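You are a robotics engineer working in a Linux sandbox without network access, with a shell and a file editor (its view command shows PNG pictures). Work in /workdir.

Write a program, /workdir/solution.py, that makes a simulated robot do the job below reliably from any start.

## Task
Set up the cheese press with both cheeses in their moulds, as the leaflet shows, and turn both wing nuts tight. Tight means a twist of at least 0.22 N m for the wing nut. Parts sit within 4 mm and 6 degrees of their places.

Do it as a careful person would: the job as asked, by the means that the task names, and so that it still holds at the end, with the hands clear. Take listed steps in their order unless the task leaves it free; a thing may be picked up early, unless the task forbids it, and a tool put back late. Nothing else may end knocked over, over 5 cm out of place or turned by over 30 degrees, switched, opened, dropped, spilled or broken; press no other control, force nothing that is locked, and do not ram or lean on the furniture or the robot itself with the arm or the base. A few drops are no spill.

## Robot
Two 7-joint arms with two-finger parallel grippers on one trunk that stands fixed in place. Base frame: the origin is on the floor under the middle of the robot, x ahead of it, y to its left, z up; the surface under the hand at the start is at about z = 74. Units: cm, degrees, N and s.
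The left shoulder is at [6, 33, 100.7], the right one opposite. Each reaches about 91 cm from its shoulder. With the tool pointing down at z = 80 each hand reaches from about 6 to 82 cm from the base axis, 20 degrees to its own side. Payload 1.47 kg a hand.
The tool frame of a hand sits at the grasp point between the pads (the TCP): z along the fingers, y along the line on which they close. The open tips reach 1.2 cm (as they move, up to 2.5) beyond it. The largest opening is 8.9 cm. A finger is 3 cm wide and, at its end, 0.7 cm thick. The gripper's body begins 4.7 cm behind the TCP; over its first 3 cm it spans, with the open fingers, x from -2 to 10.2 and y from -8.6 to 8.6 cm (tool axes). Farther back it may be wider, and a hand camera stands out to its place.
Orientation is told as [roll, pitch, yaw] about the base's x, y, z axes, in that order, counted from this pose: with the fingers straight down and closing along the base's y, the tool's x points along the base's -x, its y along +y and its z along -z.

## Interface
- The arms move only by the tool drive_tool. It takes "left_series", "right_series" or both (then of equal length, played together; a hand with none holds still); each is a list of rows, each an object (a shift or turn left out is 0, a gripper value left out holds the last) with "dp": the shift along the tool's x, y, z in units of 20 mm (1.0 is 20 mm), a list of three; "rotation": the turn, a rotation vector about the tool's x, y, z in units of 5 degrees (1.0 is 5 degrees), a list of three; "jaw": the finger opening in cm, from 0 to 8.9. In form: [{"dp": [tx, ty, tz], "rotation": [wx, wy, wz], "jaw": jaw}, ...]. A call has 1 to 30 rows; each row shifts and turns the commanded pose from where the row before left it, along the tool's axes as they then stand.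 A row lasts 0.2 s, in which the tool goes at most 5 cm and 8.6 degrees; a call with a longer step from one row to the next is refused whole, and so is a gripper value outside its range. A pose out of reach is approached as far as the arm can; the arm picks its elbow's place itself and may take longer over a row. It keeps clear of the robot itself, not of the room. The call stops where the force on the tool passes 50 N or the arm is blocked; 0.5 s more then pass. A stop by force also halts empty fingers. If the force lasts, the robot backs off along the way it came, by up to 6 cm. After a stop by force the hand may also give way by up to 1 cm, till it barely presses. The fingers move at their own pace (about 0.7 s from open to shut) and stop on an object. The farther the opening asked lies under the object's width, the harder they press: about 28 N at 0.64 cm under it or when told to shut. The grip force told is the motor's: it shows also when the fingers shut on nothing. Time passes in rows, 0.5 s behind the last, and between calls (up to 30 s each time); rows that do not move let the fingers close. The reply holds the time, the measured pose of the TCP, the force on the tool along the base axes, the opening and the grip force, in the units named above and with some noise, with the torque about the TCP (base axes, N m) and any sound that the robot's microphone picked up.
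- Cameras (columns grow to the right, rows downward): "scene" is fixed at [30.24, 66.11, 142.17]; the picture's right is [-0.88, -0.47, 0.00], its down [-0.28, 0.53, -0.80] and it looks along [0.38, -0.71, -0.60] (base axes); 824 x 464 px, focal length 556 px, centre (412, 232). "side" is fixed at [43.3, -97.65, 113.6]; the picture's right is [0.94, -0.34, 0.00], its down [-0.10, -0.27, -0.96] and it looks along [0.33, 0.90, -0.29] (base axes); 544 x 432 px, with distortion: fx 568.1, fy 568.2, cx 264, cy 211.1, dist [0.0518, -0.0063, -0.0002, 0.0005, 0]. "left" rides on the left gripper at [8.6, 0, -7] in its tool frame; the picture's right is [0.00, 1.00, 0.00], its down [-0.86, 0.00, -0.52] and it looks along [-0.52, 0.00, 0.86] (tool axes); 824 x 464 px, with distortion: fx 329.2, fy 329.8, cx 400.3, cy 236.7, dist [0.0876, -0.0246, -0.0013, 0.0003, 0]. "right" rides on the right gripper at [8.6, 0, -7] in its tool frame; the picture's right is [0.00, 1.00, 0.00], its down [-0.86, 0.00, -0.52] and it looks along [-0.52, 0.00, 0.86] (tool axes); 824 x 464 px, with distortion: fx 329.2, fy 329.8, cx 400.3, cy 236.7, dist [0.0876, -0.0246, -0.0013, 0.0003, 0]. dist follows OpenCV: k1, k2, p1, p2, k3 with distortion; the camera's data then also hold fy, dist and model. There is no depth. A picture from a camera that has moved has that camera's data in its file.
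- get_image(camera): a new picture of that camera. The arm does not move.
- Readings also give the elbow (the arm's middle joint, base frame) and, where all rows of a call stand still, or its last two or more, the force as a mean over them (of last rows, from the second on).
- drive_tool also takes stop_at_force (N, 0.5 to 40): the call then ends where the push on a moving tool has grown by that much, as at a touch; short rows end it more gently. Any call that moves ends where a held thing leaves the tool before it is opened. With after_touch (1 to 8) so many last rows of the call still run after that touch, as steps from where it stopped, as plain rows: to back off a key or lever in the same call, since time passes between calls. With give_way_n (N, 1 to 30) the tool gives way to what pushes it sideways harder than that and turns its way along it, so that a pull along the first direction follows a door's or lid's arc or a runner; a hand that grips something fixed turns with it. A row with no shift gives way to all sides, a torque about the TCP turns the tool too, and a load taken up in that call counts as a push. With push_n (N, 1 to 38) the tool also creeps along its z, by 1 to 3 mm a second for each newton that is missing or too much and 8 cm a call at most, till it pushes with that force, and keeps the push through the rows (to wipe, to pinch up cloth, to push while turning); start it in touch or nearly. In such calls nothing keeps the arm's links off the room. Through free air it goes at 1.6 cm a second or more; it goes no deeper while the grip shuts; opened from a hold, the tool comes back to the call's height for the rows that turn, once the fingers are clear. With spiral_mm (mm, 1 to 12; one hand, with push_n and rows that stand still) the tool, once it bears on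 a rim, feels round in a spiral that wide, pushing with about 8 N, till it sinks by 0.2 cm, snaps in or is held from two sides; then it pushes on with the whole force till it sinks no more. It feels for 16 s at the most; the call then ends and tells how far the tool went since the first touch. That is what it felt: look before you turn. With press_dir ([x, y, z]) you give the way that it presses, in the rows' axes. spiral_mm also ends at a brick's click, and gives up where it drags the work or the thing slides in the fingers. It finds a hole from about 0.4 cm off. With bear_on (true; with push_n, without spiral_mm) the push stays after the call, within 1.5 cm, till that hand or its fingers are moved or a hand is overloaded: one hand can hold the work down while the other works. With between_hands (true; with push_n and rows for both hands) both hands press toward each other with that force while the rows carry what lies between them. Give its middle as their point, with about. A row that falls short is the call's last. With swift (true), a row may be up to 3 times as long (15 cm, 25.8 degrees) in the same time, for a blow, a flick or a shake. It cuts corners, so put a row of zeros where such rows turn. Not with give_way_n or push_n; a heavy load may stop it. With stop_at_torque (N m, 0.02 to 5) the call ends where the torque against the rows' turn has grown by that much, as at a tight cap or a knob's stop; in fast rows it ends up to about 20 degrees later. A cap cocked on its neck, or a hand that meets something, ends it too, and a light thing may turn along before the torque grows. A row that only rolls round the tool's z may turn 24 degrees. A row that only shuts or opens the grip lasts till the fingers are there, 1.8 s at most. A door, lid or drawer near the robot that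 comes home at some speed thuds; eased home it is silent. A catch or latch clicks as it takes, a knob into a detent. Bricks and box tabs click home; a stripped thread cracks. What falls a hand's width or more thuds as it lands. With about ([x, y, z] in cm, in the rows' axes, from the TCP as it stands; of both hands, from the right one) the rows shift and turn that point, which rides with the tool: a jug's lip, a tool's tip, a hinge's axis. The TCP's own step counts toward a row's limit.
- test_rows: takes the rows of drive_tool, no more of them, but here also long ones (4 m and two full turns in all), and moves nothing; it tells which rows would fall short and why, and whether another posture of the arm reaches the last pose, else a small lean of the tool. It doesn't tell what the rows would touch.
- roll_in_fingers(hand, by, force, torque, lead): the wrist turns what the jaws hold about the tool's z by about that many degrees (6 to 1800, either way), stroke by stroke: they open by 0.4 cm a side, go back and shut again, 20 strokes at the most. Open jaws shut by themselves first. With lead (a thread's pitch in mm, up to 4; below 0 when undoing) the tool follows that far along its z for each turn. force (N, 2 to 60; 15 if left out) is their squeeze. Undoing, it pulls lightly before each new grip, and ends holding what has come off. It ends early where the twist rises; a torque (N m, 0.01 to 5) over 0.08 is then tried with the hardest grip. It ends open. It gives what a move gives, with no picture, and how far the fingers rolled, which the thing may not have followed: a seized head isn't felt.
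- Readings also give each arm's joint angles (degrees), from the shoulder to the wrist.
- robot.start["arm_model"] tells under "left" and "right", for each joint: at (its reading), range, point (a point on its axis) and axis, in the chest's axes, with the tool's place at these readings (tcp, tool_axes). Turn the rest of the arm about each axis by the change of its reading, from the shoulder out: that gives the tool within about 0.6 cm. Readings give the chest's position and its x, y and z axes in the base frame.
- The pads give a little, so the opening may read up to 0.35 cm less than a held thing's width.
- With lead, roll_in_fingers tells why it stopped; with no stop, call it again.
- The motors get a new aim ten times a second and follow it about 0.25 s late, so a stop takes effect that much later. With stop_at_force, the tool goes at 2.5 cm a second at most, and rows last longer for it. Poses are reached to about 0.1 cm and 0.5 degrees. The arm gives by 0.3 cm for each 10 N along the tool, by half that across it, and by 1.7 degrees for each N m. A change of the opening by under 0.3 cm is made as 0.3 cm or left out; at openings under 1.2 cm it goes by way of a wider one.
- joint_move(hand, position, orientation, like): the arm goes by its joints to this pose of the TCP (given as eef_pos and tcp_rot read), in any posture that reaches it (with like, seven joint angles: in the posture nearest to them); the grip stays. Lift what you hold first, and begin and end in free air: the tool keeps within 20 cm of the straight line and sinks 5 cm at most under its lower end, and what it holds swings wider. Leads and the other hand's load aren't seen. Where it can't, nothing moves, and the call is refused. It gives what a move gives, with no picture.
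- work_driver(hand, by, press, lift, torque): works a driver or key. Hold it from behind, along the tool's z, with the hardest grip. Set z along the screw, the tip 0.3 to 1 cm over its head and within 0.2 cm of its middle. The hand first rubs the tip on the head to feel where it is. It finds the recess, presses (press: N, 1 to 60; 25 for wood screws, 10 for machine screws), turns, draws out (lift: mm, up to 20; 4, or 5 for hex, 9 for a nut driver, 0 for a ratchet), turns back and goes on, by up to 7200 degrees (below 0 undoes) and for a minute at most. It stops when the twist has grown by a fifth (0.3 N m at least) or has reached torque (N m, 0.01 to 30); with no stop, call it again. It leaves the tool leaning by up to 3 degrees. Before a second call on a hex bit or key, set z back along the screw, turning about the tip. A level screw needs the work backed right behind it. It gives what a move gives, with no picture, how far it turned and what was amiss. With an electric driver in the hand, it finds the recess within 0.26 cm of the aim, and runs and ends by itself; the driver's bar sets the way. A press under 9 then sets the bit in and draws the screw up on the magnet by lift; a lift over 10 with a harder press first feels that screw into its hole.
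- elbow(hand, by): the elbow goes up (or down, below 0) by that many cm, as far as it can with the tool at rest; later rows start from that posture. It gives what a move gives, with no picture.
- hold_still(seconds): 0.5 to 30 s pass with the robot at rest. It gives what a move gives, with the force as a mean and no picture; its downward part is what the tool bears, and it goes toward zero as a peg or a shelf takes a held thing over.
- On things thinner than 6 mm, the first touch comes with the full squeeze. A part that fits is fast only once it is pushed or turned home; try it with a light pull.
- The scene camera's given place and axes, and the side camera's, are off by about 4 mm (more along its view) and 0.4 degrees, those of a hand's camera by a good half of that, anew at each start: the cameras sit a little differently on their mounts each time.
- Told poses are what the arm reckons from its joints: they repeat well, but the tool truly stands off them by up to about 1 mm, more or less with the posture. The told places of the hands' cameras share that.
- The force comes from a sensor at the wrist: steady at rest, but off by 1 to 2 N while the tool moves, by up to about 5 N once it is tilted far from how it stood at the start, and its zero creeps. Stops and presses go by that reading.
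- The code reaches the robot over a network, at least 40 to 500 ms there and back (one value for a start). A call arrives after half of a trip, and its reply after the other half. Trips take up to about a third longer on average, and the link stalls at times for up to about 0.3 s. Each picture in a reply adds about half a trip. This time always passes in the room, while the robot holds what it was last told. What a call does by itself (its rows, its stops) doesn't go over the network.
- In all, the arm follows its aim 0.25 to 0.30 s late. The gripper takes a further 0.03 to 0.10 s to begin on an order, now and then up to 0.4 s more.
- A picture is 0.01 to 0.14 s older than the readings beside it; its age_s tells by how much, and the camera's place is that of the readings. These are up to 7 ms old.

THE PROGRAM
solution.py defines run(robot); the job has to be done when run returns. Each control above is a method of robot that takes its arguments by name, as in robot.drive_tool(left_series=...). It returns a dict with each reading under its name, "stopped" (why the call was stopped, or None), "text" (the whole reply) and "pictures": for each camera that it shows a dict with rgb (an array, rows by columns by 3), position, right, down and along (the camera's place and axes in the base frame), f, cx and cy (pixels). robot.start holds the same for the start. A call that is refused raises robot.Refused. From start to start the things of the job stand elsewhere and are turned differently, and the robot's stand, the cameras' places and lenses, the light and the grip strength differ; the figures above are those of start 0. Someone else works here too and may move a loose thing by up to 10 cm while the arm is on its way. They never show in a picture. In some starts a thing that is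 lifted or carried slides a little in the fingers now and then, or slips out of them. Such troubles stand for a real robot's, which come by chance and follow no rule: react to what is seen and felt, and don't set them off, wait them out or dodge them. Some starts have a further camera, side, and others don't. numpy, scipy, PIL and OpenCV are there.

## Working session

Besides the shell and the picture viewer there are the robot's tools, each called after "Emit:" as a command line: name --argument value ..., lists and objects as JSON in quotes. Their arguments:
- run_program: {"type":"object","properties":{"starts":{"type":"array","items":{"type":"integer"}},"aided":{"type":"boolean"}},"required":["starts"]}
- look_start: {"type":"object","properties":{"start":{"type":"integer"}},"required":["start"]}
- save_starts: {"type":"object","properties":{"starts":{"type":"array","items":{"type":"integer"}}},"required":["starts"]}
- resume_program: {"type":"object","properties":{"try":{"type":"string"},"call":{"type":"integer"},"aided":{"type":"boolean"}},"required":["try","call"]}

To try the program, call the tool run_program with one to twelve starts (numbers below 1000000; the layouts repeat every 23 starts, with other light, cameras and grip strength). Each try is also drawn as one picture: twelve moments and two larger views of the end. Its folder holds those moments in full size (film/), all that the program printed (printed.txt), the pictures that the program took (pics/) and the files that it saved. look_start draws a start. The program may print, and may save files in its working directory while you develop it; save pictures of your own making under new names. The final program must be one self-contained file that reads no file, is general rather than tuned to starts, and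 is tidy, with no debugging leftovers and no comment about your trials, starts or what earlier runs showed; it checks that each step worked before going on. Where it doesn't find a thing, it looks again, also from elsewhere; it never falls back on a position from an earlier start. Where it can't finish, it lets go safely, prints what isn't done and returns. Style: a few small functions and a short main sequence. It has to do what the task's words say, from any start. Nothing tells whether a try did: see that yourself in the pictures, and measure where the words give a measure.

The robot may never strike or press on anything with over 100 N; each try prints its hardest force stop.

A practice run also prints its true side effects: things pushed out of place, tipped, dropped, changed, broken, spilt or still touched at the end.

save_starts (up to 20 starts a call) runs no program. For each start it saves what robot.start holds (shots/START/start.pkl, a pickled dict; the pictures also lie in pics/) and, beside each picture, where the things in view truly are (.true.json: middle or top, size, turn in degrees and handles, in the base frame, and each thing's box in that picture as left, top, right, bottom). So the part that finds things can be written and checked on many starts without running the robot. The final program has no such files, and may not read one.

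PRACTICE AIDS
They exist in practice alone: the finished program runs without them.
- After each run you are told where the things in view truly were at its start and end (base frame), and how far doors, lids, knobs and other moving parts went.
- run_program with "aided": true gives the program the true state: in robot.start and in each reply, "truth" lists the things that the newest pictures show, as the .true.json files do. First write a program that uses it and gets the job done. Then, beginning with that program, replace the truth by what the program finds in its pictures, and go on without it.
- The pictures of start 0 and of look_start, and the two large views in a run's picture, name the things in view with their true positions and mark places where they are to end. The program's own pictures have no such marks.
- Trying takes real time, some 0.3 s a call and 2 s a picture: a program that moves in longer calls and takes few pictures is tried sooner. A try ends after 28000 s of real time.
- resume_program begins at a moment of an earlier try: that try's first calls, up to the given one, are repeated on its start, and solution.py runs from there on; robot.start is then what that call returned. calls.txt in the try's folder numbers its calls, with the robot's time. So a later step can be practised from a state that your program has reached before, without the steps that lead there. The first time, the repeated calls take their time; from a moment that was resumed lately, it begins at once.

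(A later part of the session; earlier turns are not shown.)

```bash
cd /workdir; cat src/10_geometry.py src/20_shapes.py
```

```text
"""Sets up the cheese press as the leaflet shows and turns both wing nuts tight.

Units are cm, degrees, N and N m. A pose is a 4 x 4 matrix. A part's origin is the middle of its
underside, its z axis points up through it and its x axis runs along its length.
"""
from dataclasses import dataclass
from functools import cache, partial
from itertools import product

import cv2
import numpy as np
from numpy.linalg import inv, norm
from scipy.spatial.transform import Rotation

X, Y, Z = np.eye(3)
TABLE, SLATE = 74.0, 74.9       # heights of the table top and of the slate on it
SAFE = 99.5                     # a TCP this high carries any part over the rods
FINGERS_DOWN = np.diag([-1.0, 1.0, -1.0])       # the tool's axes at roll = pitch = yaw = 0


class Trouble(Exception):
    """A step did not work; a part may have been lost from sight by it."""

    def __init__(self, what, lost=None):
        super().__init__(what)
        self.lost = lost


class Refusal(Trouble):
    """The robot refused a call, and nothing moved."""


# ---------------------------------------------------------------- geometry

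def unit(v):
    return v / norm(v, axis=-1, keepdims=True)


def shift(*v):
    pose = np.eye(4)
    pose[:3, 3] = np.hstack(v)
    return pose


def turn(axis, degrees=1.0):
    pose = np.eye(4)
    pose[:3, :3] = cv2.Rodrigues(np.radians(degrees) * np.asarray(axis, float))[0]
    return pose


def apply(pose, points):
    return points @ pose[:3, :3].T + pose[:3, 3]


def put(pose, point):
    """The same orientation at another point."""
    return shift(point - pose[:3, 3]) @ pose


def nudge(pose, step):
    """Shift by step[:3] and turn in place by step[3:], both along the base axes."""
    return put(turn(step[3:]) @ pose, pose[:3, 3] + step[:3])


def between(a, b):
    """The step that nudges pose a into pose b."""
    return np.r_[b[:3, 3] - a[:3, 3], Rotation.from_matrix(b[:3, :3] @ a[:3, :3].T).as_rotvec(degrees=True)]


def heading(v):
    return np.degrees(np.arctan2(v[1], v[0]))


def levelled(pose, height):
    return shift(*pose[:2, 3], height) @ turn(Z, heading(pose[:3, 0]))


def angle(u, v):
    return np.degrees(np.arctan2(norm(np.cross(u, v)), u @ v))


def pointing(azimuth, lean=0.0):
    """Fingers down and leaning toward the azimuth; the camera is on that side."""
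    return turn(Z, azimuth) @ turn(Y, -lean) @ turn(X, 180)


# ---------------------------------------------------------------- shapes

def circle(radius, z, x=0.0, corners=32):
    a = np.arange(corners) * 2 * np.pi / corners
    return np.c_[x + radius * np.cos(a), radius * np.sin(a), np.full(corners, z)]


def oblong(half_x, half_y, z, x=0.0, y=0.0):
    return np.array([[x + i * half_x, y + j * half_y, z] for i, j in ((1, 1), (-1, 1), (-1, -1), (1, -1))])


class Solid:
    """A convex solid through a stack of outlines. An edge is its two ends and its two faces' normals."""

    def __init__(self, *outlines):
        v = np.array(outlines, float)
        after = np.roll(v, -1, 1)
        self.middle = v.mean((0, 1))
        self.radius = norm(v - self.middle, axis=2).max()
        side = unit(np.cross(after[:-1] - v[:-1], v[1:] - v[:-1]))
        side *= np.sign(((v[:-1] - self.middle) * side).sum(-1, keepdims=True))
        up = unit(np.cross(v[0, 1] - v[0, 0], v[0, 2] - v[0, 1]))
        cap = np.broadcast_to(up * np.sign(up @ (v[-1, 0] - v[0, 0])), v[:1].shape)
        faces = np.concatenate([-cap, side, cap])
        self.edges = np.concatenate([np.stack([v, after, faces[:-1], faces[1:]], 2),
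                                     np.stack([v[:-1], v[1:], np.roll(side, 1, 1), side], 2)]).reshape(-1, 4, 3)
        self.normals = np.vstack([side.reshape(-1, 3), -cap[0, 0], cap[0, 0]])
        self.offsets = (self.normals * np.vstack([v[:-1].reshape(-1, 3), v[0, 0], v[-1, 0]])).sum(1)

    def distance(self, points):
        """How far the nearest point lies outside, at least."""
        points = points[norm(points - self.middle, axis=1) < self.radius + 3]
        return (points @ self.normals.T - self.offsets).max(1).min(initial=3.0)

    def hides(self, eye, points, grow):
        slope = (points - eye) @ self.normals.T
        cut = (self.offsets + grow - self.normals @ eye) / np.where(slope == 0, 1e-9, slope)
        return np.where(slope < 0, cut, 0).max(1) < np.where(slope >= 0, cut, 1).min(1)


def lathe(*profile, x=0.0, corners=32):
    return Solid(*[circle(radius, z, x, corners) for radius, z in profile])


def block(half_x, half_y, low, high, x=0.0, y=0.0):
    return Solid(oblong(half_x, half_y, low, x, y), oblong(half_x, half_y, high, x, y))


def drawn(points, facing=Z, closed=True):
    """Edges that lie in a face."""
    a = np.array(points, float)
    normal = np.broadcast_to(facing, a.shape)
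    return np.stack([a, np.roll(a, -1, 0), normal, normal], 1)[:None if closed else -1]


class Shape:
    """Solids, rims in their faces and dark lines on them, sampled along all edges. Few samples on long edges
    keep a shape from being found along just any straight line."""

    def __init__(self, solids, rims=(), lines=(), spacing=0.3, most=100):
        self.solids = solids
        edges = np.concatenate([s.edges for s in solids] + list(rims) + list(lines))
        counts = np.round(norm(edges[:, 1] - edges[:, 0], axis=1) / spacing).clip(1, most).astype(int)
        index = np.repeat(np.arange(len(edges)), counts)
        start, end, self.face_a, self.face_b = edges[index].transpose(1, 0, 2)
        self.points = start + (end - start) * np.concatenate([(np.arange(n) + 0.5) / n for n in counts])[:, None]
        self.tangents = unit(end - start)
        self.dark = index >= len(edges) - sum(map(len, lines))
        bend = (self.face_a * self.face_b).sum(1)
        self.sharp = (bend < 0.5) | (bend > 0.999999)
        self.radius, self.height = norm(self.points[:, :2], axis=1).max(), self.points[:, 2].max()

    def hides(self, eye, points, grow):
        return np.any([s.hides(eye, points, grow) for s in self.solids], 0)

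    def seen_from(self, eye):
        """Indices of the samples that show as edges."""
        a, b = (((eye - self.points) * face).sum(1) > 0 for face in (self.face_a, self.face_b))
        index = np.flatnonzero((a != b) | (a & b & self.sharp))
        return index[~self.hides(eye, self.points[index], -0.02)]


BOTH = (-1, 1)
BED_TOP, BOARD_TOP, ROD_TOP, ROD_X, RING_X = 2.7, 1.0, 15.1, 11.6, 4.8
WING = np.array([[0.8, 0.25], [1.45, 0.4], [2.2, 1.25], [2.3, 2.05], [2.0, 2.4], [1.35, 2.3], [0.8, 1.3]])
SHAPES = {
    "slate": Shape([block(42, 17, 0, 0.9)], spacing=1.0),
    "leaflet": Shape([Solid(oblong(23, 0.2, 0, y=-17.7), oblong(23, 0.2, 27, y=-32.5))], spacing=1.0),
    "bed": Shape([block(13.7, 6, 0, BED_TOP)]
                 + [block(0.3, 2, BED_TOP, 3.2, i * 9.19) for i in BOTH]
                 + [block(1, 0.3, BED_TOP, 3.2, i * 6.5, j * 4.19) for i in BOTH for j in BOTH]
                 + [lathe((0.4, BED_TOP), (0.4, 14.95), (0.28, ROD_TOP), x=i * ROD_X, corners=16) for i in BOTH]),
    "drain board": Shape([block(8.8, 3.8, 0, BOARD_TOP), block(0.6, 2.4, BOARD_TOP, 3.8)],
                         [drawn(circle(r, 1.6, i * RING_X)) for i in BOTH for r in (3.52, 3.0)],
                         [drawn([[i * RING_X + k * half, j * y, BOARD_TOP] for k in BOTH], closed=False)
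                          for i in BOTH for j in BOTH for y, half in ((0.6, 2.4), (1.8, 1.9))]),
    "cheese": Shape([lathe((2.15, 0), (2.49, 0.3), (2.49, 3.3), (2.15, 3.6))]),
    "mould": Shape([lathe((2.9, 0), (2.9, 5.6))], [drawn(circle(2.55, 5.6)), drawn(circle(2.55, 0), -Z)]),
    "follower": Shape([lathe((2.3, 0), (2.5, 0.2), (2.5, 1.2)), lathe((1.2, 1.2), (1.2, 4.8))]),
    "bar": Shape([block(13.6, 1.6, 0, 1.6)], [drawn(circle(0.48, 1.6, i * ROD_X, 16)) for i in BOTH], most=18),
    "wing nut": Shape([lathe((0.9, 0), (0.9, 1.3), corners=24)]
                      + [Solid(*[np.insert(WING * [i, 1], 1, j * 0.25, 1) for j in BOTH]) for i in BOTH],
                      [drawn(circle(0.42, 0, corners=12), -Z), drawn(circle(0.42, 1.3, corners=12))], spacing=0.15),
}


def tip_reach(opening):
    """How far the fingertips stand beyond the TCP."""
    return np.sqrt(5.5 ** 2 - (opening / 2 - 0.9) ** 2) - 3.0


def hand_boxes(opening):
    """The gripper in its tool frame, as (low corner, high corner)."""
    y, tip = opening / 2, tip_reach(opening)
    side = [((-1.5, y, tip - 1), (1.5, y + 0.65, tip)), ((-1.5, y, tip - 4.2), (1.5, y + 1.3, tip - 1)),
            ((-1.4, y, tip - 6.2), (1.4, y + 2.6, tip - 4.2)), ((-0.7, y, -8.5), (0.7, 5.4 + 0.74 * y, tip - 5.8))]
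    return side + [((a[0], -b[1], a[2]), (b[0], -a[1], b[2])) for a, b in side] + [
        ((-2.6, -5.1, -8), (2.6, 5.1, -4.7)), ((-3.7, -5.1, -15.5), (3.7, 5.1, -8)),
        ((-5.7, -1.6, -12.2), (-3.5, 1.6, -8.2)), ((7.3, -1.3, -10.2), (10.6, 1.3, -6.5)),
        ((3.3, -1.3, -13), (9, 1.3, -10)), ((-4.3, -4.3, -25), (4.3, 4.3, -15.5))]


@cache
def hand_points(opening):
    """Points over the gripper's surface."""
    points = []
    for low, high in hand_boxes(opening):
        grid = np.stack(np.meshgrid(*[np.linspace(a, b, int((b - a) / 0.7) + 2) for a, b in zip(low, high)]), -1)
        points.append(grid[((grid == low) | (grid == high)).any(-1)])
    return np.vstack(points)
```

```bash
cd /workdir; cat src/30_vision.py src/40_arm.py
```

```text
# ---------------------------------------------------------------- seeing

# Colours, from the logs of red / green, green / blue and brightness, all relative to the slate.
COLOURS = {
    "slate": lambda r, y, v: (abs(r) < 0.08) & (abs(y) < 0.1) & (abs(v) < 0.5),
    "cheese": lambda r, y, v: (y > 0.1) & (y > 2.2 * r) & (y < 0.42) & (v > 0.25),
    "mould": lambda r, y, v: (r < 0.09) & (y < 0.11) & (v > 0.25),
    "follower": lambda r, y, v: (r > 0.16) & (r > y - 0.03) & (v < 0.2),
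    **dict.fromkeys(["bar", "drain board"], lambda r, y, v: (r > -0.02) & (y > r.clip(0.1)) & (y < 0.46) & (v > -0.3)),
    **dict.fromkeys(["bed", "wing nut"], lambda r, y, v: (y > 0.62) & (y > 2.5 * r) & (v > -0.9)),
}
DIRECTIONS = 8


@dataclass(eq=False)
class Part:
    kind: str
    pose: np.ndarray
    support: float = 0.0        # the share of its edges that the last fit found

    @property
    def shape(self):
        return SHAPES[self.kind]

    @property
    def at(self):
        return self.pose[:3, 3]

    @property
    def points(self):
        return apply(self.pose, self.shape.points)

    @property
    def middle(self):
        return self.points.mean(0)

    @property
    def tilt(self):
        return angle(self.pose[:3, 2], Z)


class View:
    """An undistorted picture of a hand's camera."""

    def __init__(self, arm):
        picture = arm.robot.get_image(camera=arm.side)["pictures"][arm.side]
        self.arm, self.tool = arm, arm.pose
        self.fingers = Shape([block(*(b - a)[:2] / 2, a[2], b[2], *(a + b)[:2] / 2)
                              for a, b in np.array(hand_boxes(arm.gap)[:8])])
        self.told = shift(picture["position"])
        self.told[:3, :3] = np.transpose([picture[name] for name in ("right", "down", "along")])
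        self.lens = np.array([[picture["f"], 0, picture["cx"]], [0, picture.get("fy", picture["f"]), picture["cy"]],
                              [0, 0, 1]])
        self.size = picture["rgb"].shape[1::-1]
        maps = cv2.initUndistortRectifyMap(self.lens, np.array(picture.get("dist", np.zeros(5))), None, self.lens,
                                           self.size, cv2.CV_32FC1)
        self.valid = cv2.remap(np.pad(np.ones(np.subtract(self.size[::-1], 12), np.uint8), 6), *maps, cv2.INTER_NEAREST)
        rgb = cv2.remap(picture["rgb"], *maps, cv2.INTER_CUBIC, borderMode=cv2.BORDER_REPLICATE)
        rgb = cv2.GaussianBlur(rgb.astype(np.float32), (0, 0), 0.7)
        self.rgb, self.lab = rgb.round().astype(np.uint8), cv2.cvtColor(rgb / 255, cv2.COLOR_RGB2Lab)
        self.cache = {}

    @property
    def pose(self):
        return self.told @ self.arm.mount

    @property
    def eye(self):
        return self.pose[:3, 3]

    def project(self, points):
        scaled = apply(inv(self.pose), points) @ self.lens.T
        return scaled[:, :2] / np.maximum(scaled[:, 2:], 1e-3)

    def normals(self, points, tangents):
        return unit(self.project(points + 0.01 * tangents) - self.project(points) + 1e-9)[:, ::-1] * [1, -1]

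    def grey(self):
        """The middle colour of the greyish pixels, most of which are slate."""
        pixels = self.rgb[::4, ::4].reshape(-1, 3) + 1.0
        return np.median(pixels[(pixels.max(1) < 1.35 * pixels.min(1)) & (abs(pixels.mean(1) - 130) < 70)], 0)

    def coloured(self, kind):
        """For each pixel, how far off the nearest one of the kind's colour is."""
        r, g, b = np.log((self.rgb + 1.0) / self.arm.grey).transpose(2, 0, 1)
        mask = cv2.medianBlur(COLOURS[kind](r - g, g - b, g).astype(np.uint8), 3)
        return cv2.distanceTransform(1 - mask, cv2.DIST_L2, 3)

    def edges(self, kind):
        """A map of nearness to the kind's colour and, stacked, a map of the edges beside it for each direction.
        Both run from 0 to 255."""
        if kind not in self.cache:
            far = self.coloured(kind)
            du, dv = (cv2.Sobel(self.lab, cv2.CV_32F, i, 1 - i, scale=1 / 8) for i in (1, 0))
            cos, sin = (du * du - dv * dv).sum(2), 2 * (du * dv).sum(2)
            gain = np.clip(np.hypot(cos, sin) ** 0.5 / 2.5 - 0.2, 0, 1) * np.clip(2 - far / 3, 0, 1) * self.valid
            double = np.arctan2(sin, cos)
            stack = [cv2.GaussianBlur(gain * np.maximum(np.cos(double - a), 0) ** 2, (0, 0), 1.5)
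                     for a in np.arange(DIRECTIONS, dtype=np.float32) * 2 * np.pi / DIRECTIONS]
            self.cache = {kind: (np.uint8(255 - far.clip(0, 255)), np.uint8(255 * np.vstack(stack) + 0.5))}
        return self.cache[kind]

    def trace(self, part, others, width):
        """Looks for the part's edges within about width pixels. Gives points, normals, misses and weights.
        Close by, where a pixel is finer than the shapes are true, coarser pixels are counted."""
        index = part.shape.seen_from(apply(inv(part.pose), self.eye))
        points = apply(part.pose, part.shape.points[index])
        clear = sample(self.valid, self.project(points)[None], cv2.INTER_NEAREST)[0] > 0
        for pose, shape in [(self.tool, self.fingers)] + [(p.pose, p.shape) for p in others if p is not part]:
            clear &= ~shape.hides(apply(inv(pose), self.eye), apply(inv(pose), points), 0.1 * (shape is self.fingers) - 0.02)
        index, points = index[clear], points[clear]
        if len(index) < 8:
            return np.zeros((0, 3)), np.zeros((0, 2)), np.zeros(0), np.zeros(0)
        normals = self.normals(points, part.shape.tangents[index] @ part.pose[:3, :3].T)
        coarse = max(1, 26 / np.median(norm(points - self.eye, axis=1)))
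        width *= coarse
        steps = np.arange(-3 * width - 2, 3 * width + 2.01, 0.5)
        line = self.project(points)[:, None] + normals[:, None] * steps[:, None]
        profile = np.mean([sample(self.lab, line + k * normals[:, None, ::-1] * [1, -1], cv2.INTER_CUBIC)
                           for k in (-1.5, 0, 1.5)], 0)
        strength = np.where(part.shape.dark[index, None],
                            np.maximum(profile[:, :-8, 0] + profile[:, 8:, 0] - 2 * profile[:, 4:-4, 0], 0) / 2,
                            norm(profile[:, 5:-3] - profile[:, 3:-5], axis=2))
        before, here, after, steps = strength[:, :-2], strength[:, 1:-1], strength[:, 2:], steps[5:-5]
        merit = (here > before) * (here >= after) * np.minimum(here, 6) * np.exp(-0.5 * (steps / width) ** 2)
        best = np.arange(len(index)), merit.argmax(1)
        fine = 0.25 * (before - after)[best] / np.minimum((before - 2 * here + after)[best], -1e-6)
        weights = np.clip((here[best] - 0.7) / 3, 0, 1) * (merit[best] > 0)
        return points, normals / coarse, (steps[best[1]] + fine.clip(-1, 1)) / coarse, weights


def sample(image, pixels, method=cv2.INTER_LINEAR):
    return cv2.remap(image, pixels.astype(np.float32), None, method)


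def match(kind, views, poses, offsets):
    """How well each pose, shifted by each offset, fits the edges: the mean of its two best views.
    No view holds the whole slate, so for it all views count."""
    shape, scores = SHAPES[kind], np.zeros((len(views), len(poses), len(offsets)), np.uint8)
    for view, score in zip(views, scores):
        nearness, stack = view.edges(kind)
        middles = apply(poses[0], shape.points.mean(0)) + offsets
        ranges = norm(middles - view.eye, axis=1)
        reach = np.ptp(shape.points, axis=0).max() * 0.4 * view.lens[0, 0] / ranges
        near = sample(nearness, view.project(middles)[None], cv2.INTER_NEAREST)[0] > np.maximum(255 - reach, 0)
        near = np.flatnonzero(near | (kind == "slate"))
        if not len(near):
            continue
        camera = view.lens @ inv(view.pose)[:3]
        moved = (offsets[near] @ camera[:, :3].T).astype(np.float32).T[:, :, None]
        for pose, row in zip(poses, score):
            typical = shift(offsets[ranges.argmin()]) @ pose
            index = shape.seen_from(apply(inv(typical), view.eye))
            index = index[np.linspace(0, len(index) - 1, 70).astype(int)]
            normals = view.normals(apply(typical, shape.points[index]), shape.tangents[index] @ pose[:3, :3].T)
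            layer = np.round(heading(normals.T) / 180 * DIRECTIONS) % DIRECTIONS * view.size[1]
            u, v, w = moved + apply(camera, apply(pose, shape.points[index])).astype(np.float32).T[:, None]
            v = np.clip(v / w, 0, view.size[1] - 1) + layer.astype(np.float32)
            row[near] = cv2.remap(stack, u / w, v, cv2.INTER_NEAREST).mean(1)
    scores.sort(0)
    return scores[0 if kind == "slate" else -2:].mean(0, np.float32)


def fit(parts, views, others=(), widths=(3, 2, 1.2, 1, 1), arms=(), resting=()):
    """Moves the parts, and the camera mounts of the arms given, till their edges meet those in the views.
    The resting ones keep their tilt and nearly their height."""
    loose = list(parts) + list(arms)
    first = [part.pose for part in parts]
    firmness = [[1, 1, 25 * len(views), 1e3, 1e3, 0.15] if part in resting else [1, 1, 1, 0.15, 0.15, 0.15] for part in parts]
    trust = np.diag(np.ravel(firmness + [[2] * 6] * len(arms))) ** 2
    for width in widths:
        slopes, misses, weights = [], [], []
        for i, part in enumerate(parts):
            traces = [(view, *view.trace(part, others, width)) for view in views]
            found = np.concatenate([weight * (abs(miss) < 1) for _, _, _, miss, weight in traces])
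            part.support = found.sum() / (len(found) + 10)
            for view, points, normals, miss, weight in traces:
                pull = np.stack([((view.project(points + 1e-3 * a) - view.project(points)) * normals).sum(1)
                                 for a in (X, Y, Z)], 1) * 1e3
                slope = np.zeros((len(points), len(loose), 6))
                slope[:, i] = np.c_[pull, np.radians(np.cross(points - part.at, pull))]
                if view.arm in arms:
                    axes = view.pose[:3, :3]
                    slope[:, loose.index(view.arm)] = -np.c_[pull @ axes, np.radians(np.cross(points - view.eye, pull)) @ axes]
                slopes.append(slope.reshape(-1, 6 * len(loose)))
                misses.append(miss)
                weights.append(weight ** 2)
        slope, miss, weight = map(np.concatenate, (slopes, misses, weights))
        back = np.concatenate([between(p.pose, pose) for p, pose in zip(parts, first)]
                              + [between(arm.mount, np.eye(4)) for arm in arms])
        step = np.zeros(len(back))
        for _ in range(5):
            weighted = slope.T * weight / (1 + ((slope @ step - miss) / (0.5 * width)) ** 2)
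            step = np.linalg.solve(weighted @ slope + trust, weighted @ miss + trust @ back)
        for part, change in zip(parts, step.reshape(-1, 6)):
            part.pose = nudge(part.pose, change)
        for arm, change in zip(arms, step.reshape(-1, 6)[len(parts):]):
            arm.mount = arm.mount @ nudge(np.eye(4), change)


def grid(step, *reach):
    axes = [np.arange(-int(r / step), int(r / step) + 1) * step for r in reach]
    return np.stack(np.meshgrid(*axes), -1).reshape(-1, 3)


def best_fit(kind, views, poses, offsets, others, tries=4):
    """Fits the part from the best few matches and gives the fit that finds most of its edges."""
    scores, found = match(kind, views, poses, offsets), []
    for _ in range(tries):
        i, j = np.unravel_index(scores.argmax(), scores.shape)
        scores[i, norm(offsets - offsets[j], axis=1) < 0.5] = 0
        found.append(Part(kind, shift(offsets[j]) @ poses[i]))
        fit(found[-1:], views, others)
    return max(found, key=lambda part: part.support)


# ---------------------------------------------------------------- arms

STILL = {"dp": [0.0, 0.0, 0.0]}


class Arm:
    """One arm: its readings, its kinematics and its moves."""
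    reading = {}        # the robot's latest reply, shared by both arms

    def __init__(self, robot, side):
        model, chest = robot.start["arm_model"][side], np.array(robot.start["chest position"])
        self.robot, self.side, self.sign = robot, side, 1 if side == "left" else -1
        self.home, self.limits = np.array(model["at"]), np.array(model["range"]) + [4, -4]
        self.limits[3, 0] = 27          # short of a straight elbow
        self.pivots, self.axes = np.array(model["point"]) + chest, unit(np.array(model["axis"]))
        self.home_pose = shift(chest + model["tcp"])
        self.home_pose[:3, :3] = np.transpose(model["tool_axes"])
        self.mount = np.eye(4)          # how the camera sits off its told place
        self.load, self.hold = None, None       # the part held, and its pose in the tool's frame
        self.grip = 0.0                 # the opening with which it is held
        Arm.reading = robot.start

    def read(self, name):
        return np.array(Arm.reading[f"{self.side}_{name}"], float)

    @property
    def pose(self):
        pose = shift(self.read("eef_pos"))
        pose[:3, :3] = Rotation.from_euler("xyz", self.read("tcp_rot"), degrees=True).as_matrix() @ FINGERS_DOWN
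        return pose

    @property
    def gap(self):
        return float(self.read("finger_gap"))

    def bearing(self, point):
        return heading(point - self.pivots[0])

    def twist(self, tool):
        """How far the camera's side is turned from straight away from the shoulder."""
        return (heading(np.cross(Z, tool[:3, 1])) - self.bearing(tool[:3, 3]) + 180) % 360 - 180

    def strain(self, tool):
        """A cost for how far the wrist is twisted and how far out it stands."""
        return (self.twist(tool) / 130) ** 2 + ((norm((apply(tool, -25 * Z) - self.pivots[0])[:2]) - 45) / 25) ** 2

    def forward(self, joints):
        """The tool's pose and the pivots and axes of the joints."""
        pose, pivots, axes = np.eye(4), [], []
        for pivot, axis, change in zip(self.pivots, self.axes, joints - self.home):
            pivots.append(apply(pose, pivot))
            axes.append(pose[:3, :3] @ axis)
            pose = pose @ shift(pivot) @ turn(axis, change) @ shift(-pivot)
        return pose @ self.home_pose, np.array(pivots), np.array(axes)

    def posture(self, goal):
        """Joint angles that reach the goal with the elbow up and the wrist bent, or None."""
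        joints = np.array([-self.sign * self.bearing(goal[:3, 3]), 15, 0, 100, 0, 50, self.sign * self.twist(goal)])
        ease = np.array([1, 1, 0.3, 1, 1, 1, 1])
        for _ in range(40):
            joints = np.clip(joints, *self.limits.T)
            pose, pivots, axes = self.forward(joints)
            error = between(pose, goal) * [1, 1, 1, 0.35, 0.35, 0.35]
            if norm(error) < 0.02:
                return joints if joints[5] > 10 else None
            slope = np.vstack([np.cross(axes, pose[:3, 3] - pivots).T, 20 * axes.T]) * ease
            step = np.degrees(slope.T @ np.linalg.solve(slope @ slope.T + np.eye(6), error)) * ease
            joints = joints + step * min(1, 25 / abs(step).max())
        return None

    def hover(self, goal, height=SAFE):
        """The goal raised to the height and drawn back till it is within reach, or None."""
        high = shift(0, 0, max(height - goal[2, 3], 0)) @ goal
        back = unit((self.pivots[0] - goal[:3, 3]) * [1, 1, 0])
        poses = (shift(back * cm) @ high for cm in (0, 2, 4, 6, 9, 12))
        return next((pose for pose in poses if self.posture(pose) is not None), None)

    def call(self, control, **arguments):
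        """Uses a control of the robot; tells whether it was stopped."""
        try:
            Arm.reading = getattr(self.robot, control)(**arguments)
        except self.robot.Refused as refused:
            raise Refusal(str(refused)) from refused
        if self.load:
            self.load.pose = self.pose @ self.hold
            if self.gap < max(self.grip - 0.7, 0.2):
                part, self.grip = self.load, self.gap
                self.load = part if self.gap >= 0.2 else None
                raise Trouble(f"the {part.kind} slipped {'in' if self.load else 'out of'} the fingers", part)
        return bool(Arm.reading["stopped"])

    def swing(self, goal, joints=None, splits=3):
        """Goes through free air by the joints; where the robot finds no way, in two halves."""
        joints = self.posture(goal) if joints is None else joints
        angles = Rotation.from_matrix(goal[:3, :3] @ FINGERS_DOWN).as_euler("xyz", degrees=True)
        try:
            if self.call("joint_move", hand=self.side, position=goal[:3, 3].tolist(),
                         orientation=angles.tolist(), like=joints.tolist()):
                raise Trouble(Arm.reading["stopped"])
        except Refusal:
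            if not splits:
                raise
            half = (self.read("joint angles") + joints) / 2
            self.swing(put(self.forward(half)[0], (self.pose + goal)[:3, 3] / 2 + Z), half, splits - 1)
            self.swing(goal, joints, splits - 1)

    def play(self, rows, **options):
        """Plays rows; tells whether they were stopped."""
        return any(self.call("drive_tool", **{f"{self.side}_series": rows[first:first + 30]}, **options)
                   for first in range(0, len(rows), 30))

    def line(self, goal, step=2.5, **options):
        """Goes straight to the goal, step cm a row; tells whether it was stopped."""
        start = self.pose
        way = between(start, goal)
        count = int(max(norm(way[:3]) / step, norm(way[3:]) / 6)) + 1
        axes = [nudge(start, way * i / count)[:3, :3] for i in range(count)]
        return self.play([{"dp": (way[:3] @ a / count / 2).tolist(), "rotation": (way[3:] @ a / count / 5).tolist()}
                          for a in axes] + [STILL], **options)

    def glide(self, goal):
        """Goes slowly to a goal near other things, where nothing should be in the way."""
        if self.line(goal, 0.5, stop_at_force=7) or norm(between(self.pose, goal)[:3]) > 0.8:
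            raise Trouble(Arm.reading["stopped"] or "the arm fell short")

    def feel(self, goal, force=3):
        """Goes very slowly toward the goal till it touches; gives the way that is left."""
        self.line(goal, 0.12, stop_at_force=force)
        return norm(between(self.pose, goal)[:3])

    def roll(self, degrees, step, **options):
        """Turns the hand clockwise about its own axis, step degrees a row; tells whether it was stopped."""
        count = int(abs(degrees) / step) + 1
        return self.play([{"rotation": [0.0, 0.0, float(degrees / count / 5)]}] * count, **options)

    def jaws(self, opening):
        self.play([{"jaw": float(np.clip(opening, 0, 8.9))}])
```

```bash
cd /workdir; cat src/50_bench.py
```

```text
# ---------------------------------------------------------------- the bench

STOCK = {"slate": 1, "bed": 1, "drain board": 1, "cheese": 2, "mould": 2, "follower": 2, "bar": 1, "wing nut": 2}
ROUND = ("cheese", "mould", "follower")
SEEN = {"slate": 0.4, "bed": 0.3, "drain board": 0.4}       # the support that counts as seen; else 0.5


def seen(part):
    return part.support > SEEN.get(part.kind, 0.5)


def lying(part):
    return part.kind in (*ROUND, "wing nut") and part.tilt > 40


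def attitudes(kind, fallen):
    """The ways in which a kind can rest, at the origin and on the plane z = 0."""
    yaws = {"slate": range(78, 103), "bar": range(0, 180, 3), "wing nut": range(0, 180, 15)}
    turns = [turn(Z, yaw) for yaw in ([0] if kind in ROUND else yaws.get(kind, range(0, 180, 4)))]
    if kind == "wing nut" or (fallen and kind in ROUND):
        sides = {"wing nut": [(90, 0), (90, 17), (90, -17), (125, 0), (65, 0)], "follower": [(110, 0)]}
        turns += [turn(Z, yaw) @ turn(X, pitch) @ turn(Z, roll)
                  for yaw in range(0, 360, 15) for pitch, roll in sides.get(kind, [(90, 0)])]
    clouds = [apply(pose, SHAPES[kind].points) for pose in turns]
    return [shift(-cloud[:, :2].mean(0), -cloud[:, 2].min()) @ pose for pose, cloud in zip(turns, clouds)]


def aim(point, azimuth, lean, distance):
    """The tool pose whose camera has the point at that distance, just above the middle of its picture."""
    return put(pointing(azimuth, lean), point) @ shift(distance * np.array([0.44, 0, -0.9]) - [8.6, 0, -7])


def cheapest(options, guess, extra, enough=12):
    """The least of guess + extra and its option. The dear extra is worked out in the order of the guesses,
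    and only till enough options have proved possible."""
    least, best = np.inf, None
    for cost, option in sorted(((guess(option), option) for option in options), key=lambda pair: pair[0]):
        if cost >= least or not enough:
            break
        cost += extra(option)
        enough -= bool(cost < np.inf)
        if cost < least:
            least, best = cost, option
    return least, best


class Bench:
    """Both arms, and where everything is believed to be."""

    def __init__(self, robot):
        self.arms = [Arm(robot, side) for side in ("left", "right")]
        self.parts = []

    def all(self, kind):
        return [part for part in self.parts if part.kind == kind]

    def one(self, kind):
        return self.all(kind)[0]

    def besides(self, part):
        return [other for other in self.parts if other is not part]

    def on_slate(self, points, margin=0.0):
        return (abs(apply(inv(self.one("slate").pose), points)[..., :2]) < np.array([42, 17]) - margin).all(-1)

    def floor(self, points):
        return np.where(self.on_slate(points, 0.3), SLATE, TABLE)

    def ground(self, part):
        """The height of what the part rests on."""
        lowest = part.points[:, 2].min()
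        return lowest if lowest > SLATE + 1.6 else float(self.floor(part.middle))

    def sunk(self, part):
        """Whether the part would lie well inside the table or the slate, as no true fit does."""
        floor = self.floor(part.points) if self.all("slate") else TABLE
        return np.percentile(floor - part.points[:, 2], 90) > 0.6

    # ---- moving about

    def rise(self, arm):
        """Up to the safe height."""
        goal = arm.hover(arm.pose) if arm.pose[2, 3] < SAFE - 3 else None
        if goal is not None and arm.line(goal):
            raise Trouble(Arm.reading["stopped"])

    def park(self, arm):
        home = put(pointing(0), np.array([36, 42 * arm.sign, 106]))
        if norm(between(arm.pose, home)[:3]) > 3:
            self.rise(arm)
            arm.swing(home)

    def travel(self, arm, goal):
        """To a pose, by way of the safe height, with the other arm out of the way."""
        self.park(self.arms[1 - self.arms.index(arm)])
        self.rise(arm)
        above = arm.hover(goal)
        if above is None:
            raise Trouble("a place is out of reach")
        arm.swing(above)
        way = between(arm.pose, goal)
        if norm(way[:3]) > 6 and arm.line(nudge(goal, -way * 5 / norm(way[:3]))):
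            raise Trouble(Arm.reading["stopped"])
        if norm(way[:3]) > 0.5:
            arm.glide(goal)

    def crowding(self, points, without=()):
        """A cost for how near the points come to things; infinite where they would touch."""
        room = [points[:, 2].min() - TABLE]
        for part in self.parts:
            if part not in without:
                local = apply(inv(part.pose), points)
                room += [solid.distance(local) for solid in part.shape.solids]
                if part.kind == "slate":        # what stands beyond the ends of the table is not known
                    room.append(np.maximum(59 - abs(local[:, 0]), local[:, 2] - 18).min())
        return np.inf if min(room) < 0.15 else (np.maximum(1.5 - np.array(room), 0) ** 2).sum()

    def awkwardness(self, arm, tools, opening, part, hold=None):
        """A cost for coming down to the first of the tool poses, with the part in hand if hold is given,
        and going on through the others; infinite where that can't be done."""
        hand = hand_points(opening)
        loaded = hand if hold is None else np.vstack([hand, apply(hold, part.shape.points)])
        cost = self.crowding(apply(tools[0], loaded), [part])
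        cost += sum(self.crowding(apply(tool, hand), [part]) for tool in tools[1:])
        if cost == np.inf or any(arm.posture(tool) is None for tool in tools):
            return np.inf
        above = arm.hover(tools[0])
        if above is None:
            return np.inf
        way = between(tools[0], above)
        if norm(way[:2]) > 1:
            cost += max(self.crowding(apply(nudge(tools[0], way * k), loaded), [part]) for k in (0.2, 0.4, 0.6))
        return cost + norm(way[:2]) / 6

    # ---- finding things

    def view_over(self, arm, point, azimuth, lean=30, distance=40):
        goal = arm.hover(aim(point, azimuth, lean, distance))
        if goal is None:
            return []
        self.travel(arm, goal)
        return [View(arm)]

    def overview(self, step_aside):
        """Pictures of the whole table from above."""
        return [view for arm in self.arms for x, y, azimuth in ((51, 32, 0), (51, 8, 0), (64, 10, -45), (66, 30, 50))
                for view in self.view_over(arm, np.array([x + step_aside, (y - step_aside) * arm.sign, TABLE]),
                                           azimuth * arm.sign)]

    def views_around(self, point):
        """Pictures of a place from three sides."""
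        arm = min(self.arms, key=lambda arm: norm(point - arm.pivots[0]))
        return [view for twist, lean in ((-60, 40), (0, 30), (60, 40))
                for view in self.view_over(arm, point, arm.bearing(point) + twist, lean, 33)]

    def refit(self, part, views, reach=0.45, moves=(np.eye(4),), levels=(TABLE, SLATE), doubt=0.08):
        """Fits the part anew near its believed pose, also moved about its middle; tells whether it is seen there.
        It keeps its tilt and height, or stands on one of the levels, unless the views clearly show otherwise."""
        others, believed = self.besides(part), part.pose
        poses = [shift(part.middle) @ move @ shift(-part.middle) @ believed for move in moves]
        stayed = Part(part.kind, believed)
        fit([stayed], views, others)
        matched = best_fit(part.kind, views, poses, grid(reach / 3.01, reach, reach, reach * 0.7), others)
        free = max(stayed, matched, key=lambda found: found.support)
        level = min(levels, key=lambda z: abs(z - part.at[2]))
        if abs(level - part.at[2]) < 0.35 and np.radians(part.tilt) * part.shape.radius < 0.4:
            believed = levelled(believed, level)
        slid = np.r_[(free.middle - part.middle)[:2], 0, 0, 0, between(believed, free.pose)[5]]
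        choices = [(free.support - doubt - 0.2 * (part.kind == "cheese"), free)]       # it shows only its outline
        for resting in (Part(part.kind, believed), Part(part.kind, nudge(believed, slid))):
            fit([resting], views, others, resting=[resting])
            rise = resting.at[2] - believed[2, 3]
            resting.pose = shift(0, 0, -rise) @ resting.pose
            choices.append((resting.support * (abs(rise) < 0.35), resting))
        best = max(choices, key=lambda choice: choice[0])[1]
        part.pose, part.support = best.pose, best.support
        return seen(part)

    def examine(self, part, view):
        """Fits a small part anew in whatever way it may be lying; tells whether it is seen.
        One picture tells little of its distance, so it is slid along the line of sight onto the ground."""
        height = max(self.ground(part), TABLE + 0.45)
        poses = [shift(*part.middle[:2], height) @ pose for pose in attitudes(part.kind, True)]
        found = best_fit(part.kind, [view], poses, grid(0.3, 1.6, 1.6, 0.65), self.besides(part), 8)
        if not seen(found):
            return False
        found.pose = found.pose @ turn(Z, 180 * (found.pose[:3, 0] @ part.pose[:3, 0] < 0))
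        for _ in range(2):
            ray, ground = found.middle - view.eye, height if height > SLATE else self.floor(found.points)
            part.pose = found.pose = shift(ray / ray[2] * (ground - found.points[:, 2]).max()) @ found.pose
            fit([found], [view], self.besides(part))
        return self.refit(part, [view], 0.3, doubt=1 if lying(part) else 0.08)

    def best_candidate(self, kind, views, middle, reach, fallen=False):
        """The best fit among the places that look most like the kind and that no known part explains."""
        middle = np.r_[middle[:2], TABLE if kind == "slate" else SLATE]
        spots = grid(0.6, *reach, 0) + middle
        for part in self.all(kind):
            spots = spots[norm((spots - part.middle)[:, :2], axis=1) > 3]
        if self.all("slate") and kind != "bed":
            on_bed = (abs(apply(inv(self.one("bed").pose), spots)[:, :2]) < [13.7, 6]).all(1)
            if kind == "wing nut" or (fallen and kind in ROUND):
                spots[:, 2] = self.floor(spots) + on_bed * (BED_TOP + 0.5)
            else:
                spots = spots[~on_bed]
        offsets, poses = spots - middle, [shift(middle) @ pose for pose in attitudes(kind, fallen)]
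        scores, found = match(kind, views, poses, offsets), []
        while len(found) < (3 if any(seen(part) for _, part in found) else 8):
            i, j = np.unravel_index(scores.argmax(), scores.shape)
            part = Part(kind, shift(offsets[j]) @ poses[i])
            facing = sorted(views, key=lambda view: angle(part.at - view.eye, view.pose[:3, :3] @ [0, -0.2, 1]))
            self.refit(part, views if kind == "slate" else facing[:3], 0.9)
            part.support *= not self.sunk(part)
            found.append((scores[i, j] * part.support, part))
            scores[:, norm((offsets - offsets[j])[:, :2], axis=1) < 3] = 0
        return max(found, key=lambda pair: (seen(pair[1]), pair[0]))[1]

    def search(self, part):
        """Finds a part that may not be where it was believed to be: near there, else anywhere."""
        below = np.r_[part.middle[:2], SLATE]
        views = self.views_around(below)
        stayed = Part(part.kind, part.pose)
        self.parts.remove(part)
        try:
            self.refit(stayed, views)
            found = self.best_candidate(part.kind, views, below, (13, 13), True)
            found = stayed if stayed.support > found.support - 0.05 else found
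            for step_aside in (0, -6, 6):
                if not seen(found):
                    found = self.best_candidate(part.kind, self.overview(step_aside), *WHOLE_TABLE, True)
        finally:
            self.parts.append(part)
        if not seen(found):
            raise Trouble(f"the {part.kind} can't be found", part)
        part.pose, part.support = found.pose, found.support

    def take_stock(self, kinds, views):
        for kind in kinds:
            while len(self.all(kind)) < STOCK[kind]:
                self.parts.append(self.best_candidate(kind, views, *WHOLE_TABLE))
                if not seen(self.parts[-1]):
                    self.search(self.parts[-1])

    def calibrate(self, views):
        """Finds how each camera sits on its hand, from pictures of the bed and the drain board with the hand turned."""
        top = self.one("bed").at + BED_TOP * Z
        views = views + [view for arm in self.arms[::-1] for twist, lean in ((-80, 15), (0, 45), (80, 15))
                         for view in self.view_over(arm, top, arm.bearing(top) + twist, lean, 28)]
        fit(self.parts, views, self.parts, (5, 4, 3, 2, 1.5, 1, 1), self.arms)
        for part in self.parts:
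            self.refit(part, views)
        fit(self.parts, views, self.parts, (2, 1.5, 1, 1), self.arms, [part for part in self.parts if part.tilt < 0.1])

    def survey(self):
        """Finds all the parts."""
        self.parts, views = [], self.overview(0)
        for arm in self.arms:
            arm.grey = np.median([view.grey() for view in views if view.arm is arm], 0)
        self.take_stock(["bed", "drain board"], views)
        self.calibrate(views)
        self.take_stock(["slate"], views)
        slate = self.one("slate")
        slate.pose = levelled(slate.pose, TABLE)
        self.take_stock(STOCK, views)
        self.parts.append(Part("leaflet", slate.pose))


WHOLE_TABLE = np.array([62, -3, SLATE]), (28, 58)
```

```bash
cd /workdir; cat src/60_handling.py
```

```text
# ---------------------------------------------------------------- handling

@dataclass
class Grip:
    width: float            # between the fingers
    low: float              # height of the fingertips' lowest corner over the part's underside
    middle: float           # height at which the tool's axis crosses the part's
    azimuths: range         # the sides from which the part can be taken
    lean: float             # the lean that suits it best
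    along: float = 0.0      # how far toward the camera from the part's middle


ANY_SIDE, ENDS, FLANKS = range(0, 360, 15), range(0, 360, 180), range(90, 360, 180)
GRIPS = {"drain board": Grip(1.2, 1.85, 2.9, FLANKS, 25), "cheese": Grip(4.9, 1.1, 2.3, ANY_SIDE, 25),
         "mould": Grip(5.8, 2.0, 3.8, ANY_SIDE, 25), "follower": Grip(2.4, 2.35, 3.7, ANY_SIDE, 20),
         "bar": Grip(3.2, 0.35, 0.9, ENDS, 30, 2), "wing nut": Grip(1.8, 0.35, 0.9, ENDS, 0)}
LEANS = (0, 5, 12, 20, 25, 30, 38)
# For a part that lies on its side: its width, and how far from its underside it is pinched
PINCHES = {"wing nut": (4.6, 2.3), "cheese": (4.9, 2.3), "mould": (5.8, 3.3), "follower": (5.0, 1.8)}


def width_of(part):
    return PINCHES[part.kind][0] if lying(part) else GRIPS[part.kind].width


def settled(pose):
    """The pose that a part comes to when it is let go on the slate: upright, unless it is tilted far."""
    tilt = angle(pose[:3, 2], Z)
    upright = turn(unit(np.cross(pose[:3, 2], Z) + 1e-9), tilt) @ pose
    return pose if tilt > 50 else put(upright, np.r_[pose[:2, 3], SLATE])


def reaching_past(width, lean, depth):
    """The tool's pose round a point on its axis, with the lowest corner of the fingertips that deep under it."""
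    beyond = (depth - 1.5 * np.sin(np.radians(abs(lean)))) / np.cos(np.radians(lean))
    return pointing(0, lean) @ shift(0, 0, beyond - tip_reach(width))


def grasp(kind, azimuth, lean):
    """The tool's pose in the frame of an upright part that it holds."""
    grip = GRIPS[kind]
    return turn(Z, azimuth) @ shift(grip.along, 0, grip.middle) @ reaching_past(grip.width, lean, grip.middle - grip.low)


def grasping(part, azimuth, lean):
    return part.pose @ grasp(part.kind, azimuth, lean)


def approach(part, tool):
    """The pose from which a part is looked at, and the one in which it is gripped."""
    if lying(part):
        return [shift(0, 0, np.ptp(part.points[:, 2]) + 2) @ tool, tool]
    return [shift(part.pose[:3, 2] * (part.shape.height - GRIPS[part.kind].low + 1.5)) @ tool, tool]


class Hands(Bench):
    """Taking parts up and setting them down."""

    def pinch(self, part, around, lean):
        """The tool's pose just above the ground across a lying part; the camera is toward the part's top
        unless the hand is turned around."""
        width, along = PINCHES[part.kind]
        top = unit(part.pose[:3, 2] * [1, 1, 0])
        return (shift(*(part.at + along * top)[:2], self.ground(part) + 2.5) @ turn(Z, heading(top) + around)
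                @ reaching_past(width, lean, 2.3))

    def taking_cost(self, arm, part, tool):
        return self.awkwardness(arm, approach(part, tool), width_of(part) + 1.6, part)

    def best_grasp(self, arm, part, lean):
        """The cost of taking an upright part with that lean, and the best azimuth."""
        return cheapest(GRIPS[part.kind].azimuths, lambda azimuth: arm.strain(grasping(part, azimuth, lean)),
                        lambda azimuth: self.taking_cost(arm, part, grasping(part, azimuth, lean)))

    def easiest_take(self, part, arms):
        """The cost of just picking the part up, and the best arm with a function that gives its pose for that."""
        if lying(part):
            ways = [(around / 45 + abs(lean) / 10, partial(self.pinch, around=around, lean=lean))
                    for around in (0, 180) for lean in ((0, -20, 20, 35) if part.kind in ROUND else (0,))]
        else:
            ways = [(abs(lean - GRIPS[part.kind].lean) / 12, partial(grasping, azimuth=azimuth, lean=lean))
                    for lean in LEANS for azimuth in GRIPS[part.kind].azimuths]
        costs = {(arm, way): cost + arm.strain(way(part)) for arm in arms for cost, way in ways}
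        return cheapest(costs, costs.get, lambda option: self.taking_cost(option[0], part, option[1](part)), 3)

    def look_closely(self, arm, part):
        """Finds the part from where the hand is; tells whether it is turned about as it was believed to be."""
        believed, view = part.pose, View(arm)
        if part.kind == "wing nut" or lying(part):
            found = self.examine(part, view)
        else:
            found = self.refit(part, [view], 0.9, levels=[TABLE, SLATE, SLATE + PLACES[part.kind][0]])
        if not found:
            part.pose = believed
            raise Trouble(f"the {part.kind} is not where it was", part)
        return max(angle(believed[:3, axis], part.pose[:3, axis]) for axis in (0, 2)) < 25

    def take(self, arm, part, tool_for):
        """Looks at the part from close by, grips it in the pose that tool_for gives, and lifts it."""
        width = width_of(part)
        self.rise(arm)
        arm.jaws(width + 1.6)
        self.travel(arm, approach(part, tool_for(part))[0])
        if not self.look_closely(arm, part) or self.taking_cost(arm, part, tool_for(part)) == np.inf:
            raise Trouble(f"the {part.kind} lies otherwise than it seemed")
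        above, tool = approach(part, tool_for(part))
        arm.line(above)
        arm.glide(tool)
        if lying(part):         # the tips come forward as they shut, and should then all but graze the ground
            arm.feel(shift(0, 0, -0.9) @ tool, 2.5)
            arm.line(shift(0, 0, tip_reach(width) - tip_reach(width + 1.6) + 0.08) @ arm.pose)
        arm.jaws(0)
        if abs(arm.gap - width) > 0.4:
            arm.jaws(width + 1.6)
            arm.line(above, 1)
            raise Trouble(f"the fingers did not close on the {part.kind} as they should", part)
        arm.load, arm.grip = part, arm.gap
        arm.hold = inv(shift(0, 0, arm.pose[2, 3] - tool[2, 3]) @ tool) @ part.pose
        arm.line(above, 1)

    def release(self, arm, by):
        """Opens the fingers by that much and lifts them clear."""
        part, arm.load = arm.load, None
        arm.jaws(arm.gap + by)
        lowest = apply(arm.pose, hand_points(round(arm.gap, 1)))[:, 2].min()
        arm.line(shift(0, 0, part.points[:, 2].max() + 1 - lowest) @ arm.pose, 1)

    def set_down(self, arm, taker):
        """Sets the held part on a free place of the slate where it is easily taken again. If the hand can lean far
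        enough, the part tips upright when let go; else it is laid on its side."""
        part, room = arm.load, np.vstack([circle(radius, 1.7) for radius in (2, 4, 6)])
        upright = heading([-arm.hold[2, 2], arm.hold[0, 2]])
        stands = -60 < upright < 113 or part.kind not in PINCHES
        lean = np.clip(upright if stands else upright - 88 * np.sign(upright), -30, 68)

        def tool(option):
            spot, twist = option
            attitude = pointing(arm.bearing(spot) + twist, lean)
            held = apply(attitude @ arm.hold, part.shape.points)
            return put(attitude, spot - [*held[:, :2].mean(0), held[:, 2].min()])

        def guess(option):
            far = norm((option[0] - taker.pivots[0])[:2])
            return arm.strain(tool(option)) + ((far - 55) / 12) ** 2 + norm((option[0] - arm.pose[:3, 3])[:2]) / 30

        def extra(option):
            tools = [shift(0, 0, height) @ tool(option) for height in (1, 0)]
            cost = self.crowding(room + option[0], [part])
            cost += cost < np.inf and self.awkwardness(arm, tools, round(arm.gap) + 1, part, arm.hold)
            part.pose = settled(tools[1] @ arm.hold)
            return cost + (cost < np.inf and self.easiest_take(part, [taker] if stands else self.arms)[0])

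        spots = apply(self.one("slate").pose, grid(4, 36, 12, 0)) * [1, 1, 0] + SLATE * Z
        _, best = cheapest(product(spots, (-90, -60, -30, 0, 30, 60, 90)), guess, extra, 25)
        if best is None:
            raise Trouble(f"there is no room to set the {part.kind} down")
        goal = tool(best)
        self.travel(arm, shift(0, 0, 2) @ goal)
        arm.feel(shift(0, 0, -0.2) @ goal, 2.5)
        self.release(arm, 0.9)
        part.pose = settled(part.pose)

    def inspect(self, part):
        """Takes a close look at a part."""
        def tool(option):
            return aim(part.middle, option[0].bearing(part.at) + option[1], 26, 21)

        _, best = cheapest([(arm, twist) for arm in self.arms for twist in range(-120, 121, 30)],
                           lambda option: option[0].strain(tool(option)),
                           lambda option: self.awkwardness(option[0], [tool(option)], 7, part), 3)
        if best is not None:
            self.rise(best[0])
            best[0].jaws(7)
            self.travel(best[0], tool(best))
            self.look_closely(best[0], part)

    def way_out(self, part, push):
        """The cost of repeating that push till the part can be picked up."""
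        believed, on_slate, cost = part.pose, self.on_slate(part.middle), 0
        try:
            for _ in range(4):
                part.pose = shift(push) @ part.pose
                cost += 4 + self.crowding(part.points + 0.4 * Z, [part])
                if cost == np.inf or not self.on_slate(part.middle, 1.5 if on_slate else -11):
                    break
                if (taking := self.easiest_take(part, self.arms)[0]) < np.inf:
                    return cost + taking
            return np.inf
        finally:
            part.pose = believed

    def shove(self, part):
        """Pushes a part that the fingers can't get round toward the open, with the shut fingers."""
        def stroke(option):
            _, azimuth, side, raised = option
            way = turn(Z, azimuth)[:3, 0]
            behind = part.middle + way * (((part.points - part.middle) @ way).min() - 1.3)
            height = max(self.ground(part), SLATE * self.on_slate(behind, -2.5)) + raised
            start = shift(*behind[:2], height + tip_reach(0)) @ pointing(azimuth + side)
            return [shift(0, 0, part.shape.height + 2) @ start, start, shift(6 * way) @ start]

        def extra(option):
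            cost = self.awkwardness(option[0], stroke(option), 0, part)
            return cost + (cost < np.inf and outlook(option[1]))

        outlook = cache(lambda azimuth: self.way_out(part, 4 * turn(Z, azimuth)[:3, 0]))
        heights = (0.25, BED_TOP + 0.25) if part.kind in ROUND else (0.25,)
        _, best = cheapest(product(self.arms, range(0, 360, 20), (-90, 90), heights),
                           lambda option: option[0].strain(stroke(option)[1]) + 2 * option[3], extra, 30)
        if best is None:
            raise Trouble(f"the {part.kind} can't be got at")
        arm, (above, start, end), way = best[0], stroke(best), turn(Z, best[1])[:3, 0]
        self.rise(arm)
        arm.jaws(0)
        self.travel(arm, above)
        for pose in (start, end):
            arm.glide(pose)
        arm.line(shift(5 * Z - 0.8 * way) @ end, 1)
        part.pose = shift(4 * way) @ part.pose

    def bring_to_hand(self, part, taker):
        """One step toward having the part stand upright where the taker can grip it."""
        self.inspect(part)
        _, best = self.easiest_take(part, self.arms)
        if best is None:
            self.shove(part)
        else:
            self.take(best[0], part, best[1])
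            self.set_down(best[0], taker)
```

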